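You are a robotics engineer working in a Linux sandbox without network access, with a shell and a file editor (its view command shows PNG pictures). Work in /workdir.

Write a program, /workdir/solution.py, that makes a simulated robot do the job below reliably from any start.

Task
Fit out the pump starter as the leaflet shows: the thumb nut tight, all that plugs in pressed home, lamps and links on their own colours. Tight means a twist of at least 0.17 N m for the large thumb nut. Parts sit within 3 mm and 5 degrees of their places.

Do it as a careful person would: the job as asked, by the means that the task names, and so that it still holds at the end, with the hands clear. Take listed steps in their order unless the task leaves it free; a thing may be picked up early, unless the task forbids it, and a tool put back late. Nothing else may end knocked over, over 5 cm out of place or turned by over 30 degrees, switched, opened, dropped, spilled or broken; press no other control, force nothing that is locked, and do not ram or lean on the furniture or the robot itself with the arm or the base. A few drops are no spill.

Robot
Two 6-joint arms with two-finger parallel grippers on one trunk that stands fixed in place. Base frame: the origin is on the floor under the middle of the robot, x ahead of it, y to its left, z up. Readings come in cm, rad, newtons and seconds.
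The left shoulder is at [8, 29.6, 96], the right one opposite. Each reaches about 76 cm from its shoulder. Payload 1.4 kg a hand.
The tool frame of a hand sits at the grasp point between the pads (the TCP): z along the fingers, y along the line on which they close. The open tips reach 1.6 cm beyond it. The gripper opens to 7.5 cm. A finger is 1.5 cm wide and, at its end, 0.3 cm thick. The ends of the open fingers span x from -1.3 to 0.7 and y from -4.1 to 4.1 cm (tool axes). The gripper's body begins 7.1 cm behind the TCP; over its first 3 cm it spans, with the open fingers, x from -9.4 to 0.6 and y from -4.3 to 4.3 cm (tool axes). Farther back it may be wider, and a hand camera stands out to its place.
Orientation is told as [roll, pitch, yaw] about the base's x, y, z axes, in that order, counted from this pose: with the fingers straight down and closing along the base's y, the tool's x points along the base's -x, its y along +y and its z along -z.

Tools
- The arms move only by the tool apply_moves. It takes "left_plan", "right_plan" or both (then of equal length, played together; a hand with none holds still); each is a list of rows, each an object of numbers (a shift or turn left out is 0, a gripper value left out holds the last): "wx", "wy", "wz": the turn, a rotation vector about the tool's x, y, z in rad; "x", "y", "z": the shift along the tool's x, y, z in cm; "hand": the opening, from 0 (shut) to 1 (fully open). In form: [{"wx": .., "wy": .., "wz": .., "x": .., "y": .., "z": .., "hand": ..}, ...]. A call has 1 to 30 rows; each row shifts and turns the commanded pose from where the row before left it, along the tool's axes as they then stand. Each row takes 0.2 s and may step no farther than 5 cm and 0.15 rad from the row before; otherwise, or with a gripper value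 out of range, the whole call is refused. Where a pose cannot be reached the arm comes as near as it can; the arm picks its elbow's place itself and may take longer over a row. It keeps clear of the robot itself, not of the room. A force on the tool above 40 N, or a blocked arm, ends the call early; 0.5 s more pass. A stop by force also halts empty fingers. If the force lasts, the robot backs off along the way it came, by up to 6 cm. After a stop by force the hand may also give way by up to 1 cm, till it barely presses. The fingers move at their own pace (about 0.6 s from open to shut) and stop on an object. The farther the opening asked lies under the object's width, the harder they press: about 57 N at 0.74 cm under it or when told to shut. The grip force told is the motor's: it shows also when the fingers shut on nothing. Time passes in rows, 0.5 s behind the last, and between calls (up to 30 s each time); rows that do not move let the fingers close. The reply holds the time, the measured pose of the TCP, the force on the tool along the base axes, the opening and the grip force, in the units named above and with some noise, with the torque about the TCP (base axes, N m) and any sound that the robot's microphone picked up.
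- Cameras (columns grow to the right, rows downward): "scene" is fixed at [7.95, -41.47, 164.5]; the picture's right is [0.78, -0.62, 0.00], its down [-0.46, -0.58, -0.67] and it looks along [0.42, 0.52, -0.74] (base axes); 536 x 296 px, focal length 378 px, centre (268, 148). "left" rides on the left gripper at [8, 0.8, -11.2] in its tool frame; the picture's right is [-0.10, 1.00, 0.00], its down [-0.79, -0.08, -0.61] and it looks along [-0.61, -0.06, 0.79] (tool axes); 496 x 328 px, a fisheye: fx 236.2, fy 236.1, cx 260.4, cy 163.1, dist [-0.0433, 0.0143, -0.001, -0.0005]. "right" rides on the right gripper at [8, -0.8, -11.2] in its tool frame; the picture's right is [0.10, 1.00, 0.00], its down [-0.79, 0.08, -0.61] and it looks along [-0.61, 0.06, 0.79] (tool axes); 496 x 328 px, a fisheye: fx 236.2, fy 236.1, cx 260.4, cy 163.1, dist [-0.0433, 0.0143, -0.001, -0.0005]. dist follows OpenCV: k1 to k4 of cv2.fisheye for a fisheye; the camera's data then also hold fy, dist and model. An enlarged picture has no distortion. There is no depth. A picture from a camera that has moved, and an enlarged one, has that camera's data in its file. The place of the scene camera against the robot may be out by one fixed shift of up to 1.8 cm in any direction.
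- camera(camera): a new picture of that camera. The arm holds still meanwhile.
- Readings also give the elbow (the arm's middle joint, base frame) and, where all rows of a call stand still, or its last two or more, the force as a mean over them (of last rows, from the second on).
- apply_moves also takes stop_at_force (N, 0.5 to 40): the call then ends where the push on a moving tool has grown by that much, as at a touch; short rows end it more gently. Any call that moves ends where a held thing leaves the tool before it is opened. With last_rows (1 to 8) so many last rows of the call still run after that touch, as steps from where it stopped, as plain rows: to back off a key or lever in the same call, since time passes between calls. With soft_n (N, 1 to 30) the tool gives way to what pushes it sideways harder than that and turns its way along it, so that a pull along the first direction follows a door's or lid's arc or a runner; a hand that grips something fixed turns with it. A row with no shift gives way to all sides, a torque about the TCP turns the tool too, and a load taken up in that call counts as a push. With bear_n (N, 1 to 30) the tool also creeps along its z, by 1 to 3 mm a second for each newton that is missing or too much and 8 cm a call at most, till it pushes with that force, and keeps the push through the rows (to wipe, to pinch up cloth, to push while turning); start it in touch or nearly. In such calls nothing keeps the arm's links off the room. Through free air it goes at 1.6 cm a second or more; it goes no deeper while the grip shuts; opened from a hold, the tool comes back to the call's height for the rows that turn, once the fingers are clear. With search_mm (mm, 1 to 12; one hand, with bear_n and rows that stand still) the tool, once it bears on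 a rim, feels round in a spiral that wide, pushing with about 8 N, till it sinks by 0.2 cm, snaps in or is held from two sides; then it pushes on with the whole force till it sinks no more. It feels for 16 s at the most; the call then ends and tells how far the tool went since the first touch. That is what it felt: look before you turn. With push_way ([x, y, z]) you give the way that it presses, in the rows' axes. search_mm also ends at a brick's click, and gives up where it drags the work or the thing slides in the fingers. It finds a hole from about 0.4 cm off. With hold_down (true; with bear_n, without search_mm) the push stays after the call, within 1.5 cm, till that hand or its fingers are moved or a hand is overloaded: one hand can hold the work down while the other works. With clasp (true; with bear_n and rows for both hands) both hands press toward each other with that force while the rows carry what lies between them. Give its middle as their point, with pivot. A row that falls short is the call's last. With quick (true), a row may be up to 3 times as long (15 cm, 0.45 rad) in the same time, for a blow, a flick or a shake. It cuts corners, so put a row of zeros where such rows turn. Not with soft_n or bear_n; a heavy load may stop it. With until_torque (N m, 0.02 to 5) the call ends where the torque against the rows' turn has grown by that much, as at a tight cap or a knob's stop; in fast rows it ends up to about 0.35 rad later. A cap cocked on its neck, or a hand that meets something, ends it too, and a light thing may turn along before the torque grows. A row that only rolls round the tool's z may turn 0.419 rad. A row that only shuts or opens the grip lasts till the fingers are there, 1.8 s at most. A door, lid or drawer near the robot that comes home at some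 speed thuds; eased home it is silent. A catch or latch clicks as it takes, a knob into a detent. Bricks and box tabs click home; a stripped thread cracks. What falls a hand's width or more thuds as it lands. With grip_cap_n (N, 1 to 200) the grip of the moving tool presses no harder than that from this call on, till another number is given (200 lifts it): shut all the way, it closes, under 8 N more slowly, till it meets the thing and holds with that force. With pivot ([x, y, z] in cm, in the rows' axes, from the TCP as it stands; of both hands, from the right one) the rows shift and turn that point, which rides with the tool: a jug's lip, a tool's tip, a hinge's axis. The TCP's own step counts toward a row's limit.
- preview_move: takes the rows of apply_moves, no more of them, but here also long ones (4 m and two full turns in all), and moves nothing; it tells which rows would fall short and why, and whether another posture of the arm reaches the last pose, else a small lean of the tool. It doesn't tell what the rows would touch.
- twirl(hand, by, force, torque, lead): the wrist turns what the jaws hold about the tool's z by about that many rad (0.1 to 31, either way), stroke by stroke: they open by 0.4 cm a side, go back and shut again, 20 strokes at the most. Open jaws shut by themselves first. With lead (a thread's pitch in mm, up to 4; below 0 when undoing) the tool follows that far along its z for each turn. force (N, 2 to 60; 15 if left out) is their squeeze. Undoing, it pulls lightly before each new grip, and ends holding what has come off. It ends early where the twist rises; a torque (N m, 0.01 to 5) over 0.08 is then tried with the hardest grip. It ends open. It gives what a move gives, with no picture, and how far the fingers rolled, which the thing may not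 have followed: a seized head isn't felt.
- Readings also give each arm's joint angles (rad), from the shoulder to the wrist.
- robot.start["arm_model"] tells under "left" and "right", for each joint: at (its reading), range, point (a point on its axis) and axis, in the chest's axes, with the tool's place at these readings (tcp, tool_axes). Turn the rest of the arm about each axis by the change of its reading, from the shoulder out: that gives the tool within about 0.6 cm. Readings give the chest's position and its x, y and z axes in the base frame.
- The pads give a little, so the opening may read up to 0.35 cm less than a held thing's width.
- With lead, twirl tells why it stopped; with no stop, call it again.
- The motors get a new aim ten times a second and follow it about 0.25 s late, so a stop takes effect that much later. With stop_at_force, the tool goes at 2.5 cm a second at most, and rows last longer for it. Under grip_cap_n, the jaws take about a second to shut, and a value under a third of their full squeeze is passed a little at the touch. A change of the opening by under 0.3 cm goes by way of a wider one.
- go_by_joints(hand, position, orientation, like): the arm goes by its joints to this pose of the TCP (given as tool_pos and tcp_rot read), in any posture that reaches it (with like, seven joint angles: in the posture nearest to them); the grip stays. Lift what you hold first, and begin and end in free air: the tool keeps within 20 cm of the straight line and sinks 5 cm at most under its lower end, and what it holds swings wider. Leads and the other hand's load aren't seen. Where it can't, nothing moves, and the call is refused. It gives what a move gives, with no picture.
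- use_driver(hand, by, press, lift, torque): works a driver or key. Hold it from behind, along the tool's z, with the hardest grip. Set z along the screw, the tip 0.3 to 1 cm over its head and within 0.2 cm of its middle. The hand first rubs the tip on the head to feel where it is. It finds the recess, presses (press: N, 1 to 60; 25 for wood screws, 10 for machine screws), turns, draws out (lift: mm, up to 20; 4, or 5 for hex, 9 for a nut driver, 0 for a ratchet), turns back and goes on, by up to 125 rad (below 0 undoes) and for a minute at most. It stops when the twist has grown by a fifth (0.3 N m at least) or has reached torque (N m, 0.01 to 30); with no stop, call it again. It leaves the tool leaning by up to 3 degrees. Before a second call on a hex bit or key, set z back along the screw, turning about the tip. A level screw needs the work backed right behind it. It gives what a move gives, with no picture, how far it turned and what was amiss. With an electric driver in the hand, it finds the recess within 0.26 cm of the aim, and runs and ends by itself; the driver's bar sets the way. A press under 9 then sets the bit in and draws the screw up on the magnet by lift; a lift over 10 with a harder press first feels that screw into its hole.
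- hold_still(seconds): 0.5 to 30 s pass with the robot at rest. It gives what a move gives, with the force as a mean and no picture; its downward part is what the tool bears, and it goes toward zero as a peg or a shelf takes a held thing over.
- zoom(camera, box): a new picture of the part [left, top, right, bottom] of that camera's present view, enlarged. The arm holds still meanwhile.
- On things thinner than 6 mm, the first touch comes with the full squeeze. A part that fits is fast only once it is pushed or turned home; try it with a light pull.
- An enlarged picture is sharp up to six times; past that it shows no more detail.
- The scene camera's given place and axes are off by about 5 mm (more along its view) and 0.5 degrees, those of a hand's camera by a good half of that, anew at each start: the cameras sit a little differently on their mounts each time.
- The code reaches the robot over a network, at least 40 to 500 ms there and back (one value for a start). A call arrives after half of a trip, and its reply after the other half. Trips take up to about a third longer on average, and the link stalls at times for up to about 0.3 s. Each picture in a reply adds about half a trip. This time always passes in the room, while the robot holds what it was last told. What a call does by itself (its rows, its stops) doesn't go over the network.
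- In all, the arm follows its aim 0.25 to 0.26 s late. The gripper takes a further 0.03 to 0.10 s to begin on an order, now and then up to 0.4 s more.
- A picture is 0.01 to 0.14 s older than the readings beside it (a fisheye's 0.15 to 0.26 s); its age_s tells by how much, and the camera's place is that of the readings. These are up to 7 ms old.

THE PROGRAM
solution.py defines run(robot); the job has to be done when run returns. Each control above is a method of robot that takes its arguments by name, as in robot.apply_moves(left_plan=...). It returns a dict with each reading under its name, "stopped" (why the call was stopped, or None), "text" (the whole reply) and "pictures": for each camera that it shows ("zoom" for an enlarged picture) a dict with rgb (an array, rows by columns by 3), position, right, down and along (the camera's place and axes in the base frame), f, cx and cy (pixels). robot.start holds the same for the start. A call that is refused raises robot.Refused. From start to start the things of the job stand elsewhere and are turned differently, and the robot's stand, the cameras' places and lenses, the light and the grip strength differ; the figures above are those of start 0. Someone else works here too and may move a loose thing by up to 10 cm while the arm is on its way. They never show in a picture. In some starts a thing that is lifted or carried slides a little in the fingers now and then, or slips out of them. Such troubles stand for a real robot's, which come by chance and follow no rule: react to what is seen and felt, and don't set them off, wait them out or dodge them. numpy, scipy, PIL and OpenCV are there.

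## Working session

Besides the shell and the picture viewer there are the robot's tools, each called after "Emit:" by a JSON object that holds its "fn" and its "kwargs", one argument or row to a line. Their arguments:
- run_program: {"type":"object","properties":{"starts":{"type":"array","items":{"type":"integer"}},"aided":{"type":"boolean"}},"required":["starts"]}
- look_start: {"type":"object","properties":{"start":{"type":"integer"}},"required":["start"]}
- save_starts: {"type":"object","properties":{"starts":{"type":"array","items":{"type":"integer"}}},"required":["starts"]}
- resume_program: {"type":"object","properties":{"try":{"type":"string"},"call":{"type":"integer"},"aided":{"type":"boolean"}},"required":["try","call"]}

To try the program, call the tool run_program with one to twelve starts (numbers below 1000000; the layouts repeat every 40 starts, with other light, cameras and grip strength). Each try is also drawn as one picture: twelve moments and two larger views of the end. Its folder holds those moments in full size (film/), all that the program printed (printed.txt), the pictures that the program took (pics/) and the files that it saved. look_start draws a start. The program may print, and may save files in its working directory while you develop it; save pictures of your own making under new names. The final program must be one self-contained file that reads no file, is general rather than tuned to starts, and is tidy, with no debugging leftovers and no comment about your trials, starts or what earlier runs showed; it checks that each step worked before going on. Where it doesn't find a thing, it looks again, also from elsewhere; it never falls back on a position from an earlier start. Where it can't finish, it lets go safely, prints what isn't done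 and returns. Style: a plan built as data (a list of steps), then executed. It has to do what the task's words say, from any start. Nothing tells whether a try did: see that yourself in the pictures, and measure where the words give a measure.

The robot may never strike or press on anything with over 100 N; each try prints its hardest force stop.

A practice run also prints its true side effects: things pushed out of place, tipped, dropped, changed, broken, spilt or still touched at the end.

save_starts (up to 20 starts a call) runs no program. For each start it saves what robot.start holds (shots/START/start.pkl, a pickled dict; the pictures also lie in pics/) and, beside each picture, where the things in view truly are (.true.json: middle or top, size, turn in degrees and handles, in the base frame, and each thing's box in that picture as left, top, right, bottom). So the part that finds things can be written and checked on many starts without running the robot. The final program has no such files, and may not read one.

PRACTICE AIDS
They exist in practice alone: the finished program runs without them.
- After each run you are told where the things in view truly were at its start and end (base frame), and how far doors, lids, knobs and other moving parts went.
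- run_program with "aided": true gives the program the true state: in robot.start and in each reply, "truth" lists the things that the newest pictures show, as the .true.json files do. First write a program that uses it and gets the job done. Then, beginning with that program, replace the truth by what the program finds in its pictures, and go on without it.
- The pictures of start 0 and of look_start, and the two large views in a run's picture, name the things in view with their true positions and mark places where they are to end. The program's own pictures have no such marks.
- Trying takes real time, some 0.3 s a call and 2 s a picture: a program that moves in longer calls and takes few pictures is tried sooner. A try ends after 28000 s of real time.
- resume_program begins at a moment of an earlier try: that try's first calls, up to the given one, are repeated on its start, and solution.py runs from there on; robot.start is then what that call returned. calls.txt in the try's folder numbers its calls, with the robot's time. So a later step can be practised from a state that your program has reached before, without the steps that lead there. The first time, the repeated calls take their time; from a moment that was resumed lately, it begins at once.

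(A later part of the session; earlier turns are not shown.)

View /workdir/v/a.png

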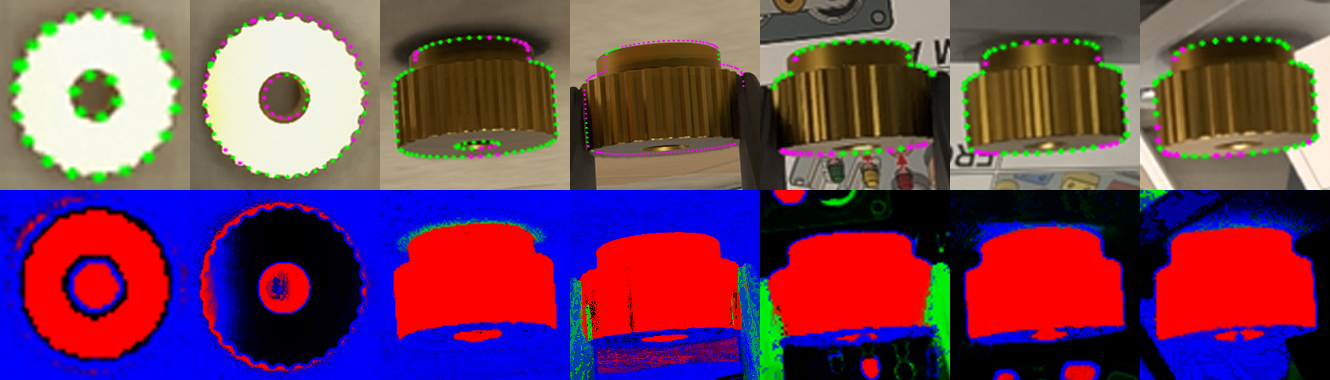

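```bash
cd /workdir && wc -l src/*.py && cat src/i_job.py
```

```text
  121 src/a_geom.py
   35 src/a_mat.py
  104 src/b_solid.py
  157 src/c_kit.py
  311 src/d_vision.py
  139 src/e_arm.py
  159 src/f_hand.py
  187 src/g_bench.py
  253 src/h_plan.py
  402 src/i_job.py
   33 src/j_run.py
 1901 total
# ---------------------------------------------------------------- handling the parts

LOOKOUT_HEIGHT, LOOKOUT_PITCH = 12.0, 22 * DEG
GIVE = 0.045
ATTEMPTS = 4
NUT_OPENING, LIGHT_GRIP, MOST_STROKES = 4.2, 20, 45
FREE_TWIST, SAFE_TWIST = 0.1, 0.25
NEAR_MISSES = [(0, 0), (-0.17, 0), (0.17, 0), (0, 0), (-0.1, 0.13), (0.1, -0.13), (-0.32, 0), (0.32, 0),
               (-0.1, -0.13), (0.1, 0.13)]


def points_of(thing):
    return carry(thing.pose, np.concatenate([solid.points for solid in thing.body.solids]))


def ball_of(thing, margin):
    """The middle of a thing, and a radius that takes it in with a margin."""
    points = points_of(thing)
    middle = (points.min(0) + points.max(0)) / 2
    return middle, norm(points - middle, axis=1).max() + margin


class Fitter(Bench):
    """Takes the parts from where they lie to where they belong."""

    def terrain(self, *without):
        things = [thing for thing in self.known(*without) if not isinstance(thing.holder, Hand)]
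        return Terrain(self.ground, things)

    def travel(self, hand, target):
        """Takes the hand to a pose by a free way, with the other one parked."""
        for other in self.hands.values():
            if other is not hand and not other.parked:
                self.park(other)
        self.go(hand, target)

    def go(self, hand, target):
        loads = [carry(part.local, skin(part.body, 0.8)) for part in self.riders(hand)]
        probes = np.concatenate([PROBES] + [np.c_[load, np.tile([1, 0, 0], (len(load), 1))] for load in loads])
        if hand.follow(find_path(hand, self.terrain(), target, probes)):
            raise Trouble("the hand was stopped on its way")

    def park(self, hand):
        self.go(hand, pose(tool_rotation(0, 12 * DEG), hand.arm.base + [21, 0, 5]))
        hand.parked = True

    def survey(self, least=0):
        """Visits lookouts, at least so many, until every loose thing is found."""
        for count, (side, x, y, yaw) in enumerate(LOOKOUTS):
            if count >= least and not self.missing():
                return
            hand = self.hands[side]
            self.travel(hand, pose(tool_rotation(yaw * DEG, LOOKOUT_PITCH), (x, y, hand.arm.base[2] + LOOKOUT_HEIGHT)))
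            if hand.mount is hand.told_mount:
                hand.find_mount()
            self.take_stock(hand)

    def stopovers(self, part, terrain):
        """Poses in which the part may be left for a moment: on bare table, or laid across two empty sockets."""
        middle = carry(self.board.pose, (-12, 0, 0))
        grid = np.stack(np.meshgrid(np.arange(-8, 5, 2.0), np.arange(-20, 21, 2.0), [0]), -1).reshape(-1, 3) + middle
        bare = (terrain.layers[..., 0] < self.level + 0.1) & (self.table_area() > 0)
        room = cv2.distanceTransform(bare.astype(np.uint8), cv2.DIST_L2, 3)[cells_of(grid)] * CELL
        rating = np.minimum(room, 7) - 0.15 * norm(grid - middle, axis=1)
        spots = []
        for index in np.argsort(-rating):
            if room[index] > radius_of(part.body) + 1 and all(norm(grid[index] - spot) > 5 for spot in spots):
                spots.append(grid[index])
        rests = [spin @ rest for rest in resting_poses(part)
                 for spin in yaws(1 if part.is_round and abs(rest[2, 2]) > 0.9 else 8)]
        places = [upright(*spot) @ rest for spot in spots[:3] for rest in rests]
        if is_long(part):
            empty = [other.seat[:3, 3] for other in self.things.values()
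                     if isinstance(other, Part) and other.seat[2, 3] == SOCKET_TOP and not other.home]
            places = places[:len(rests)] + [self.board.pose @ upright(*(a + b) / 2, math.atan2(a[0] - b[0], b[1] - a[1]))
                                            for a, b in itertools.permutations(empty, 2) if b[1] > a[1] and norm(a - b) < 5.5]
        return places

    def route(self, part):
        terrain = self.terrain(part)
        return Route(part, list(self.hands.values()), terrain, self.board.pose @ part.seat, self.stopovers(part, terrain))

    def locate(self, hand, picture, part):
        """Measures a part that rests on another thing; tells whether it is there, or at least may be hidden there."""
        if not self.prominence(hand, picture, part):
            return True
        fit = self.fit(hand, picture, part, part.pose, [0.3, 0.3, 0.1], np.array([1, 1, 5]) * DEG)
        LOG("locate", part.name, round(fit.quality, 2), fit.count, difference(part.pose, hand.camera @ fit.pose))  # DEV
        SHOW([picture], part.body, fit, self.surroundings(hand, part), part.name)  # DEV
        if fit.quality > GOOD_FIT:
            part.local = levelled(inv(part.holder.pose) @ hand.camera @ fit.pose, part.local)
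        return fit.quality > GOOD_FIT

    def inspect_grip(self, hand, part, picture=None):
        """Measures how the part sits between the fingers; tells by how much it has slid."""
        self.feel_grip(hand, part)
        picture = picture or hand.look_at(*ball_of(part, 0.8))
        others, before = self.surroundings(hand, part), part.local
        guess, tool = inv(hand.mount) @ before, inv(before)
        doubt = part.doubt + doubt_about(tool, [0.02, 0.01, 0.02], np.array([0.1, 0.3, 0.1]) * DEG)
        fits = [fit_surely(picture, part.body, guess, doubt, others, FINE)]
        for shift, angle in ((0.25, 6 * DEG), (0.6, 20 * DEG)):
            if max(fit.quality for fit in fits) < 0.7:
                wider = doubt + doubt_about(tool, [shift, 0.05, shift], [1 * DEG, angle, 1 * DEG])
                fits.append(fit_surely(picture, part.body, guess, wider, others))
        fit = max(enumerate(fits), key=lambda item: item[1].quality - 0.08 * item[0])[1]
        LOG("grip", part.name, np.array([f.quality for f in fits]).round(2), fit.count, difference(before, hand.mount @ fit.pose))  # DEV
        SHOW([picture], part.body, fit, others, "grip")  # DEV
        if fit.quality > (0.35 if fit is fits[0] else 0.6):
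            part.local, part.doubt = hand.mount @ fit.pose, fit.doubt
        change = difference(before, part.local)
        return norm(change[:3]) + 2 * norm(change[3:])

    def feel_grip(self, hand, part):
        if hand.width < 0.45:
            part.holder = part.local = None
            raise Trouble("it has slipped out of the fingers")

    def sight(self, hand, part, closely=False):
        """Measures the held part against the board; tells by how much it has slid in the fingers."""
        self.feel_grip(hand, part)
        picture = hand.look_at(*ball_of(part, 5.5))
        if not self.track(hand, picture, self.board):
            picture = hand.look_at(*ball_of(self.board, 0))
            self.track(hand, picture, self.board, 1.5)
        return self.inspect_grip(hand, part, None if closely else picture)

    def approach(self, part):
        """Brings a hand over the part, planning anew until the plan agrees with what the hand sees there."""
        above = route = None
        for _ in range(4):
            self.survey()
            if part.pose is None:
                raise Trouble("it is nowhere to be seen")
            route = route or self.route(part)
            route.terrain = self.terrain(part)
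            move = route.taking()
            LOG("taking", part.name, move.cost, move.hand.side, len(route.stops), six_of(part.pose @ move.stance))  # DEV
            if not np.isfinite(move.cost):
                raise Trouble("no grasp leads to its place")
            hand, tool = move.hand, part.pose @ move.stance
            change = difference(tool, above) if above is not None and not hand.parked else np.full(6, np.inf)
            if norm(change[:3]) < 2.5 and norm(change[3:]) < 25 * DEG:
                return route, move
            above = tool
            self.travel(hand, self.viewpoint(hand, raised(tool, points_of(part)[:, 2].max() + 5.5 - tool[2, 3])))
            hand.open_to(FULL_OPENING)
            picture = hand.look_at(*ball_of(part, 11.0))
            self.review(hand, picture)
            if part.holder is not None and part.pose is not None:
                self.locate(hand, picture, part)
        raise Trouble("it does not stay in one place")

    def viewpoint(self, hand, tool):
        """The pose itself, or one drawn back toward the shoulder as far as reach demands."""
        for pull in np.arange(0, 8, 0.5):
            drawn = upright(*(pull * unit(hand.arm.base[:2] - tool[:2, 3]))) @ tool
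            if strain(hand, drawn[None])[0] < 1.2:
                return drawn
        return tool

    def take(self, part, move):
        hand = move.hand

        def stance(height):
            return raised(part.pose @ move.stance, height)

        hover = points_of(part)[:, 2].max() + 2.2 - stance(0)[2, 3]
        hand.open_to(min(move.opening + 0.4, FULL_OPENING))
        hand.settle(stance(hover), 0.3, 0.7, 2 * DEG)
        hand.move(stance(0.9), 0.7)
        hand.settle(stance(0.5), 0.25, 0.5, 2 * DEG)
        picture = hand.look_at(*ball_of(part, 4.0))
        if not (self.track(hand, picture, part) if part.holder is None else
                self.track(hand, picture, part.holder) and self.locate(hand, picture, part)):
            raise Trouble("it is not where it was")
        hand.settle(stance(0), 0.1, 0.1, 1 * DEG)
        LOG("settled", difference(stance(0), hand.pose))  # DEV
        start = hand.pose
        held = inv(start) @ part.pose @ move.swivel
        hand.open_to(0)
        LOG("closed", hand.width, move.width, hand.reply[hand.side + "_grip_force"], difference(start, hand.pose))  # DEV
        if abs(hand.width - move.width + 0.1) > 0.5:
            raise Trouble("the fingers did not close on it")
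        part.holder, part.local = hand, held
        loose = 3 if is_long(part) else 1
        part.doubt = doubt_about(inv(held), 0.08 * loose, 0.7 * DEG * loose)
        hand.swing(0.15, 0.01)
        hand.move(raised(start, 3.0), 0.4)
        LOG("lifted", difference(start, hand.pose))  # DEV
        self.inspect_grip(hand, part)

    def bring(self, part, route):
        """Carries the held part to just above its next stop; returns that stop and the part's pose there."""
        hand = part.holder
        for _ in range(3):
            stop, spin = route.placing()
            self.travel(hand, raised(stop.place @ spin, stop.lift + 2) @ inv(part.local))
            if self.sight(hand, part) < 0.3:
                break
        return stop, stop.place @ spin

    def lower(self, hand, part, place, height):
        """Lines the part up over its place and lowers it to this height; returns the aim's lead in free air."""
        def entry(above):
            return upright(*(-above * hand.shoulder_way())) @ raised(place, height) @ inv(part.local)

        hand.settle(entry(0.6), 0.15, 0.25, 1.5 * DEG)
        self.sight(hand, part, True)
        hand.settle(entry(0.3), 0.07, 0.15, 0.8 * DEG)
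        LOG("lined up", difference(place, part.pose))  # DEV
        lead = difference(hand.read, hand.aim)
        hand.swing(place[2, 3] + height - 0.12 - part.pose[2, 3], 0.007)
        LOG("lowered", difference(place, part.pose))  # DEV
        return lead

    def press(self, hand, part, place, lead, force):
        """Presses the part down along the line to its place; returns how far aside and how high it still is."""
        base = offset_by(hand.reading_for(raised(place, part.pose[2, 3] - place[2, 3]) @ inv(part.local)), lead)
        hand.bear(base, (hand.read @ part.local)[:3, 3], -force * UP)
        LOG("press", force, difference(place, part.pose), hand.force, hand.reply[hand.side + "_torque"])  # DEV
        error = difference(place, part.pose)
        return norm(error[:2]), error[2]

    def ease(self, hand, lead):
        hand.bear(offset_by(hand.read, lead), hand.read[:3, 3], 0 * UP)

    def release(self, hand, part, holder, local):
        hand.open_to(hand.width + 1.2)
        part.holder, part.local = holder, local
        hand.swing(0.15, 0.01)
        hand.move(raised(hand.pose, points_of(part)[:, 2].max() + 3.5 - hand.pose[2, 3]), 0.6)

    def lay(self, part, place):
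        """Leaves the part at a stopover."""
        hand = part.holder
        lead = self.lower(hand, part, place, 0.05)
        self.press(hand, part, place, lead, 2)
        self.ease(hand, lead)
        rests = levelled(part.pose, place)
        if (np.abs(carry(inv(self.board.pose), rests[:3, 3])[:2]) < self.board.body.solids[0].points[:, :2].max(0)).all():
            self.release(hand, part, self.board, inv(self.board.pose) @ rests)
        else:
            self.release(hand, part, None, rests)

    def aims_round(self, hand, place):
        """The place, then places beside it, mostly along the line of sight, where the camera judges worst."""
        sight = unit((hand.camera - place)[:3, 3] * [1, 1, 0])
        return [pose(place=along * sight + across * np.cross(UP, sight)) @ place for along, across in NEAR_MISSES]

    def insert(self, part, place, forces, deep_enough):
        """Sets the held part into its seat, pressing ever harder while it finds its way; returns the aim's lead."""
        hand = part.holder
        for aim in self.aims_round(hand, place):
            lead = self.lower(hand, part, aim, part.travel - 0.05)
            for force in forces:
                aside, height = self.press(hand, part, aim, lead, force)
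                blocked = height > part.travel - 0.35 and (aside > 0.45 or force > 7 and height > part.travel - 0.15)
                if blocked or aside > 0.9 or height < deep_enough - 0.35 - GIVE * force or "snap" in hand.reply["text"]:
                    break
            self.ease(hand, lead)
            self.sight(hand, part)
            error = difference(place, part.pose)
            LOG("at", error)  # DEV
            if error[2] < deep_enough and norm(error[:2]) < 0.9:
                return lead
            hand.swing(0.2, 0.01)
            hand.move(raised(hand.pose, max(part.travel + 0.6 - error[2], 0.2)), 0.4)
        raise Trouble("it does not go into its place")

    def deliver(self, part):
        """Takes the part, by way of stopovers if need be, to just above its seat; returns its pose in the seat."""
        for _ in range(5):
            if isinstance(part.holder, Hand):
                route = self.route(part)
            else:
                route, move = self.approach(part)
                self.take(part, move)
                CHECK(self, "held")  # DEV
            stop, place = self.bring(part, route)
            if stop is route.stops[0]:
                return place
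            self.lay(part, place)
            CHECK(self, "laid")  # DEV
        raise Trouble("no grasp leads to its place")

    def confirm(self, hand, part):
        """Tells whether the part shows in its seat, and takes note of where it is if not."""
        picture = hand.look_at(*ball_of(part, 4.0))
        self.track(hand, picture, self.board)
        seat = self.board.pose @ part.seat
        fit = self.fit(hand, picture, part, seat, [0.15, 0.15, 0.4], 3 * DEG)
        error = difference(seat, hand.camera @ fit.pose)
        LOG("confirm", part.name, round(fit.quality, 2), fit.count, error)  # DEV
        SHOW([picture], part.body, fit, self.surroundings(hand, part), "confirm")  # DEV
        return fit.quality > 0.4 and norm(error[:3]) < 0.25

    def leave(self, part):
        """Lets go of the part in its seat, and checks that it stays there."""
        hand = part.holder
        self.release(hand, part, self.board, part.seat)
        self.confirm(hand, part)
        part.home = True

    def stand(self, part):
        self.insert(part, self.deliver(part), (1.5, 3, 5, 7.5, 10), 0.8)
        self.leave(part)

    def plug(self, part):
        self.insert(part, self.deliver(part), (2, 4, 8, 12, 16, 20, 25, 30), 0.3)
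        self.leave(part)

    def start_thread(self, nut):
        """Sets the nut on its stud and gives it its first turn."""
        self.deliver(nut)
        hand, seat = nut.holder, self.board.pose @ nut.seat
        stroke = best_stroke(hand, self.terrain(nut), seat, present_grasp(nut))
        LOG("first stroke", stroke.cost, len(stroke.places))  # DEV
        self.travel(hand, raised(stroke.places[0], nut.travel + 1.5) @ inv(nut.local))
        self.sight(hand, nut)
        lead = self.insert(nut, stroke.places[0], (1.5, 3, 5), nut.travel - 0.17)
        height = difference(seat, nut.pose)[2]
        hand.wring([raised(place, height) @ inv(nut.local) for place in stroke.places], lead, 4)
        self.ease(hand, lead)
        self.release(hand, nut, self.board, raised(nut.seat, height))
        nut.home = True

    def gauge(self, hand, nut):
        """Measures how high the nut stands on its stud."""
        picture = hand.look_at(*ball_of(nut, 5.5))
        self.track(hand, picture, self.board)
        fit = self.fit(hand, picture, nut, nut.pose, [0.03, 0.03, 0.15], 0.3 * DEG)
        height = difference(self.board.pose @ nut.seat, hand.camera @ fit.pose)[2]
        LOG("gauge", fit.quality, fit.count, height)  # DEV
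        SHOW([picture], nut.body, fit, self.surroundings(hand, nut), "gauge")  # DEV
        if fit.quality < 0.4:
            raise Trouble("it does not show on its stud")
        nut.local = raised(nut.seat, height)
        return height

    def screw(self, nut):
        """Runs the nut down its thread stroke by stroke, till the twist shows that it is tight."""
        if not nut.home:
            self.start_thread(nut)
            CHECK(self, "threaded")  # DEV
        seat, terrain = self.board.pose @ nut.seat, self.terrain(nut)
        _, hand, grasp, places = min((best_stroke(hand, terrain, seat, grasps_of(nut)) for hand in self.hands.values()),
                                     key=lambda stroke: stroke.cost)
        LOG("strokes", hand.side, len(places), six_of(grasp))  # DEV

        def tools(rise=0.0):
            return raised(places, nut.local[2, 3] - nut.seat[2, 3] + rise) @ grasp

        hand.open_to(NUT_OPENING)
        self.travel(hand, tools(2.0)[0])
        heights, twists = [], []
        for count in range(MOST_STROKES):
            if count % 3 == 0:
                hand.settle(tools()[0], 0.25, 0.3, 2 * DEG)
                heights.append(self.gauge(hand, nut))
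            hand.settle(tools()[0], 0.15, 0.2, 2 * DEG)
            lead = difference(hand.read, hand.aim)
            hand.open_to(0, 200 if count > 5 else LIGHT_GRIP)
            if abs(hand.width - nut.pinches[0].width) > 0.4:
                raise Trouble("the fingers did not close on it")
            twists += [hand.wring(third, lead, 0) for third in np.split(tools()[1:], 3)]
            LOG("stroke", count, hand.width, hand.reply[hand.side + "_grip_force"], twists[-3:])  # DEV
            hand.open_to(NUT_OPENING)
            if min(twists[-2:]) - min(np.median(twists), FREE_TWIST) > SAFE_TWIST:
                self.ease(hand, lead)
                hand.move(raised(hand.pose, 3.0), 0.6)
                if self.gauge(hand, nut) > 0.2:
                    raise Trouble("it sticks on its thread")
                return
            hand.follow([tools(0.7)[-1], tools(0.8)[len(places) // 2], tools(0.6)[0]])
        raise Trouble("it does not get tight")

    def recover(self, part):
        """After a mishap: opens and lifts whichever hand is at work, unless it still holds the part."""
        for hand in self.hands.values():
            if part.holder is hand and hand.width < 0.45:
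                part.holder = part.local = None
            if not hand.parked:
                if part.holder is not hand:
                    hand.open_to(hand.width + 1.5)
                hand.move(raised(hand.pose, 4.0), 0.6)

    def carry_out(self, step):
        """Does one step of the plan, with a few fresh starts if need be."""
        part = self.things[step.part]
        for left in reversed(range(ATTEMPTS)):
            try:
                return step.action(self, part)
            except Trouble as trouble:
                print(f"{part.name}: {trouble}")
                LOG("TROUBLE", part.name, trouble)  # DEV
                CHECK(self, "trouble")  # DEV
                self.recover(part)
                if not left:
                    raise
```

```bash
cd /workdir && cat src/h_plan.py src/j_run.py
```

```text
# ---------------------------------------------------------------- room to move, and ways to hold a part

def skin(body, spacing):
    """Points all over the body's solids, about `spacing` apart."""
    found = []
    for solid in body.solids:
        for corners in solid.points[ConvexHull(solid.points).simplices]:
            count = math.ceil(norm(corners - np.roll(corners, 1, 0), axis=1).max() / spacing * 2)
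            low, high = np.triu_indices(count + 1)
            found.append(np.c_[low, high - low, count - high] / count @ corners)
    points = np.concatenate(found)
    return points[np.unique((points / spacing).round(), axis=0, return_index=True)[1]]


def gripper_probes():
    """Points on the gripper: x, y, z, 1, the share of the opening by which they move, and a margin."""
    fingers = fingers_at(0)
    fingers = np.r_[np.concatenate([solid.points for solid in fingers.solids]), skin(fingers, 0.8)]
    bulk = skin(joined(PALM, CAMERA_STALK), 1.9)
    return np.r_[np.c_[fingers, np.ones(len(fingers)), np.sign(fingers[:, 1]) / 2, np.clip(-0.1 * fingers[:, 2], 0, 1)],
                 np.c_[bulk, np.tile([1, 0, 0.8], (len(bulk), 1))]]


PROBES = gripper_probes()
LINE_OF_SIGHT = np.linspace([8, 0, -11.2, 1, 0, 0], [2.2, 0, 0.2, 1, 0, 0], 14)


def probe_places(tools, widths, probes=PROBES):
    frames = np.concatenate([tools[:, :3], tools[:, :3, 1:2] * np.reshape(widths, (-1, 1, 1))], 2)
    return (np.float32(frames).reshape(-1, 5) @ np.float32(probes[:, :5]).T).reshape(len(tools), 3, -1).transpose(0, 2, 1)


class Terrain:
    """The height of whatever stands on the table, grown sideways by several radii."""
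    RADII = (0.0, 0.2, 0.4, 0.8, 1.2, 2.0)

    def __init__(self, ground, things):
        heights = np.array(ground, np.float32)
        for thing in things:
            for solid in thing.body.solids:
                points = carry(thing.pose, solid.points)
                slim = np.ptp(points[:, :2], axis=0).max() < 0.45 and np.ptp(points[:, 2]) > 2
                flat = (points[:, None, :2] + ring_of(0, 0, solid.bevel + 0.3 * slim, 8)).reshape(-1, 2)
                outline = cv2.convexHull(((flat - GRID_ORIGIN)[:, ::-1] * 16 / CELL).astype(np.int32))
                patch = cv2.fillConvexPoly(np.zeros(GRID_SHAPE, np.uint8), outline, 1, shift=4)
                heights[patch > 0] = np.maximum(heights[patch > 0], points[:, 2].max() + solid.bevel)
        self.layers = np.dstack([cv2.dilate(heights, disc(radius)) for radius in self.RADII])

    def clearance(self, tools, widths, probes=PROBES):
        """For each tool pose, how far the probes stay from everything; below zero where they cut in."""
        gaps = []
        for first in range(0, len(tools), 500):
            points = probe_places(tools[first:first + 500], np.broadcast_to(widths, len(tools))[first:first + 500], probes)
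            above = points[..., 2:] - self.layers[cells_of(points)]
            aside = np.hypot(np.maximum(above[..., 1:], 0), np.float32(self.RADII[1:]) - CELL / 2)
            aside[above[..., 1:] >= above[..., :-1]] = np.inf
            gaps.append((np.minimum(above[..., 0], aside.min(-1)) - probes[:, 5]).min(1))
        return np.concatenate(gaps)


Grasps = namedtuple("Grasps", "tools widths costs")


def grasps_of(part):
    """All tool poses in the part's frame at which only the pads touch it."""
    found = []
    for pinch in part.pinches:
        for axis in [pinch.axis] if part.is_round else [pinch.axis, -pinch.axis]:
            down = unit(axis * axis[2] - UP)
            for angle in np.arange(-180, 180, 5) * DEG:
                rotation = np.c_[np.cross(axis, down), axis, down] @ turn([0, angle, 0])
                found += [(pose(rotation, pinch.centre - rotation[:, 2] * (FINGER_END - depth)), pinch.width,
                           pinch.cost + 0.6 * (max(pinch.depths) - depth)) for depth in pinch.depths]
    tools, widths, costs = map(np.array, zip(*found))
    free = np.ones(len(tools), bool)
    for sink in (0, 0.12):
        points = probe_places(raised(tools, -sink), widths + 0.1 + sink)
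        free &= (np.min([solid.gap(points) for solid in part.body.solids], 0) > 0.3 * PROBES[:, 5] - 0.03).all(1)
    return Grasps(tools[free], widths[free], costs[free])


def present_grasp(part):
    return Grasps(inv(part.local)[None], np.array([part.holder.width]), np.zeros(1))


def resting_poses(part):
    """The ways in which the part can lie on a level plane, its middle above the origin."""
    points = np.concatenate([(solid.points[:, None] + solid.bevel * np.r_[np.eye(3), -np.eye(3)]).reshape(-1, 3)
                             for solid in part.body.solids])
    sizes = [ConvexHull(solid.points).volume for solid in part.body.solids]
    middle = np.average([solid.centre for solid in part.body.solids], 0, sizes)
    planes, found = ConvexHull(points).equations, []
    for plane in planes:
        normal, height = plane[:3], -(plane[:3] @ middle + plane[3])
        stands = (planes[:, :3] @ (middle + height * normal) + planes[:, 3]).max() < 1e-3
        same = (abs(normal[2] - other[2]) < 0.2 if part.is_round else normal @ other > 0.9 for other, _ in found)
        if stands and not any(same):
            rotation = Rotation.align_vectors([-UP], [normal])[0].as_matrix()
            found.append((normal, pose(rotation, height * UP - rotation @ middle)))
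    return [frame for _, frame in found]


def strain(hand, tools):
    """How awkward each true tool pose is for the arm; inf beyond its reach."""
    reach, spare = hand.arm.slack(hand.errors.reads(tools, 2))
    cost = 6 * np.exp(-np.maximum(reach, 0) / 1.3) + 2 * np.exp(-8 * np.maximum(spare, 0))
    return np.where((reach > 0.5) & (spare > 0.06), cost, np.inf)


def stance_costs(hand, terrain, tools, openings, lift):
    """The cost of working at each tool pose, with each of its openings, coming down from `lift` above it."""
    tilts = np.arccos(np.clip(-tools[:, 2, 2], -1, 1))
    costs = np.where(tilts < 75 * DEG, (tilts / (60 * DEG)) ** 2, np.inf)
    for height in (0, lift):
        alive = np.isfinite(costs)
        if alive.any():
            costs[alive] += strain(hand, raised(tools[alive], height)) / 2
    gaps = np.where(np.isfinite(costs), np.inf, 0)
    for widths in openings:
        alive = gaps > 0.05
        if alive.any():
            gaps[alive] = np.minimum(gaps[alive], terrain.clearance(tools[alive], widths[alive]))
    costs += np.where(gaps > 0.05, 4 * np.maximum(0.8 - gaps, 0) ** 2, np.inf)
    alive = np.isfinite(costs)
    if alive.any():
        costs[alive] += np.clip(0.3 - 0.5 * terrain.clearance(tools[alive], 0, LINE_OF_SIGHT), 0, 1)
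    return costs


def best_stances(hand, terrain, frame, spins, grasps, lift, wanted=True):
    """For each wanted grasp of a part at this pose: the cost of the best stance, and which spin gives it."""
    angles, wider, costs = np.transpose(spins)
    level_enough = wider[:, None] * np.abs(grasps.tools[:, 2, 1]) < 0.08
    spin, grasp = np.nonzero(level_enough & wanted)
    costs = np.where(level_enough & wanted, costs[:, None], np.inf)
    if len(spin):
        tools = frame @ np.array([upright(0, 0, 0, angle) for angle in angles])[spin] @ grasps.tools[grasp]
        openings = [grasps.widths[grasp] + share * (1.0 + wider[spin]) for share in ((1, 0.6, 0.2) if wider.any() else (1,))]
        costs[spin, grasp] += stance_costs(hand, terrain, tools, openings, lift)
    return costs.min(0), costs.argmin(0)


Stroke = namedtuple("Stroke", "cost hand grasp places")


def best_stroke(hand, terrain, seat, grasps):
    """The easiest way to turn a round part clockwise in its seat, by a quarter turn if there is room for that."""
    places = seat @ np.array(yaws(36))
    tools = (places[:, None] @ grasps.tools).reshape(-1, 4, 4)
    costs = stance_costs(hand, terrain, tools, [np.tile(grasps.widths + 1.8, 36)], 1.5).reshape(36, -1) + grasps.costs
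    strokes = []
    for length in (10, 7, 4):
        total = np.mean([np.roll(costs, k, 0) for k in range(length)], 0) + 10 - length
        first, best = np.unravel_index(total.argmin(), total.shape)
        strokes.append(Stroke(total.min(), hand, grasps.tools[best], places[first - np.arange(length)]))
    return min(strokes, key=lambda stroke: stroke.cost)


Move = namedtuple("Move", "cost hand stance swivel width opening")
Stop = namedtuple("Stop", "place lift onward")


class Route:
    """Finds the grasps that take a part to its seat, if need be by way of places where it is taken anew."""
    REGRASP = 1.5

    def __init__(self, part, hands, terrain, seat, stopovers):
        self.part, self.hands, self.terrain, self.stopovers = part, hands, terrain, stopovers
        self.grasps = grasps_of(part)
        self.stops = [Stop(seat, part.travel, 0.0)]

    def stances(self, frame, spins, lift, wanted):
        """Costs and spins, with a row for each hand and a column for each grasp."""
        wanted = np.broadcast_to(wanted, (len(self.hands), len(self.grasps.costs)))
        found = [best_stances(hand, self.terrain, frame, spins, self.grasps, lift, row)
                 for hand, row in zip(self.hands, wanted)]
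        return [np.array(field) for field in zip(*found)]

    def onward(self, wanted=True):
        return self.grasps.costs + np.min([self.stances(stop.place, self.part.set_down, stop.lift + 1.5, wanted)[0]
                                           + stop.onward for stop in self.stops], 0)

    def deepen(self):
        """Allows for one more change of grasp."""
        onward = self.onward()
        costs = [(self.stances(place, self.part.take_up, 3.0, np.isfinite(onward))[0] + onward).min()
                 for place in self.stopovers]
        self.stops[1:] = [Stop(place, 0.0, cost + self.REGRASP)
                          for place, cost in zip(self.stopovers, costs) if np.isfinite(cost)]

    def taking(self, changes=3):
        """How to take the part from where it lies."""
        first, spins = self.stances(self.part.pose, self.part.take_up, 3.0, True)
        total = first + self.onward(np.isfinite(first))
        for _ in range(changes):
            if total.min() < (4 if len(self.stops) == 1 else np.inf) or not np.isfinite(first).any():
                break
            self.deepen()
            total = first + self.onward(np.isfinite(first))
        side, best = np.unravel_index(total.argmin(), total.shape)
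        spin, width = self.part.take_up[spins[side, best]], self.grasps.widths[best]
        swivel = upright(0, 0, 0, spin.angle)
        return Move(total.min(), self.hands[side], swivel @ self.grasps.tools[best], swivel, width, width + 1.0 + spin.wider)

    def placing(self, changes=3):
        """Where to put the part as it now sits in the fingers, and with which spin."""
        part, hand = self.part, self.part.holder
        grasp = present_grasp(part)
        for _ in range(changes + 1):
            found = [best_stances(hand, self.terrain, stop.place, part.set_down, grasp, stop.lift + 1.5)
                     for stop in self.stops]
            total = [cost[0] + stop.onward for (cost, _), stop in zip(found, self.stops)]
            best = int(np.argmin(total))
            LOG("placing", best, total[best], len(total))  # DEV
            if np.isfinite(total[best]):
                return self.stops[best], upright(0, 0, 0, part.set_down[found[best][1][0]].angle)
            self.deepen()
        raise Trouble("there is no place for it as it sits in the fingers")


def find_path(hand, terrain, target, probes):
    """Tool poses to pass through on the way to the target, clear of everything and within reach."""
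    def detour(frame, lift, pull):
        return upright(*(pull * unit(hand.arm.base[:2] - frame[:2, 3])), lift) @ frame

    start, best = hand.pose, (np.inf, None)
    halfway = (start[:3, 3] + target[:3, 3]) / 2 - hand.arm.base
    heading = math.atan2(halfway[1], halfway[0])
    home = upright(*hand.arm.base[:2], 0, heading) @ pose(tool_rotation(0, 25 * DEG), (40, 0, hand.arm.base[2]))
    routes = [[target]]
    for lift, pull in itertools.product((2, 5, 9, 13), (0, 2, 5, 10)):
        highest = max(start[2, 3], target[2, 3])
        for rises in ((lift, lift), (lift - 2 + highest - start[2, 3], lift - 2 + highest - target[2, 3])):
            out, back = detour(start, rises[0], pull), detour(target, rises[1], pull)
            routes += [[out, back, target]] + [[out, home, back, target]] * (pull in (0, 5))
    wanted = np.minimum(terrain.clearance(np.array([start, target]), hand.width, probes) - 0.2, 2.0)
    for route in routes:
        tools = np.array([step for pair in zip([start, *route], route) for step in between(*pair, 1.5, 0.12)])
        way = np.cumsum(norm(np.diff(np.r_[start[None], tools][:, :3, 3], axis=0), axis=1))
        cost = 0.02 * way[-1] + 0.005 * len(tools) + 0.1 * len(route)
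        if cost < best[0]:
            cost += strain(hand, tools).mean() / 2
        if cost < best[0]:
            room = np.minimum(2.0, np.minimum(wanted[0] + 0.25 * way, wanted[1] + 0.25 * (way[-1] - way)))
            cost += 3 * np.maximum(room - terrain.clearance(tools, hand.width, probes), 0).max()
        if cost < best[0]:
            best = cost, route
    if best[1] is None:
        raise Trouble("the arm has no way there")
    LOG("path", hand.side, len(best[1]), round(best[0], 2))  # DEV
    return best[1]


# ---------------------------------------------------------------- the plan

Step = namedtuple("Step", "action part")
PLAN = [
    Step(Fitter.stand, "run capacitor"),
    Step(Fitter.stand, "start capacitor"),
    Step(Fitter.stand, "strap"),
    Step(Fitter.screw, "thumb nut"),
    Step(Fitter.plug, "first fuse carrier"),
    Step(Fitter.plug, "second fuse carrier"),
    Step(Fitter.plug, "first relay"),
    Step(Fitter.plug, "second relay"),
    Step(Fitter.plug, "green lamp"),
    Step(Fitter.plug, "yellow lamp"),
    Step(Fitter.plug, "red lamp"),
    Step(Fitter.plug, "blue link"),
    Step(Fitter.plug, "yellow link"),
    Step(Fitter.plug, "red link"),
]


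def run(robot):
    fitter, to_do = Fitter(robot), list(PLAN)
    try:
        fitter.survey(4)
        while to_do:
            fitter.carry_out(to_do[0])
            to_do.pop(0)
            CHECK(fitter, "done")  # DEV
    except (Trouble, robot.Refused) as trouble:
        print(f"Giving up ({trouble}). Not done: " + ", ".join(step.part for step in to_do))
    for hand in fitter.hands.values():
        fitter.park(hand)
```

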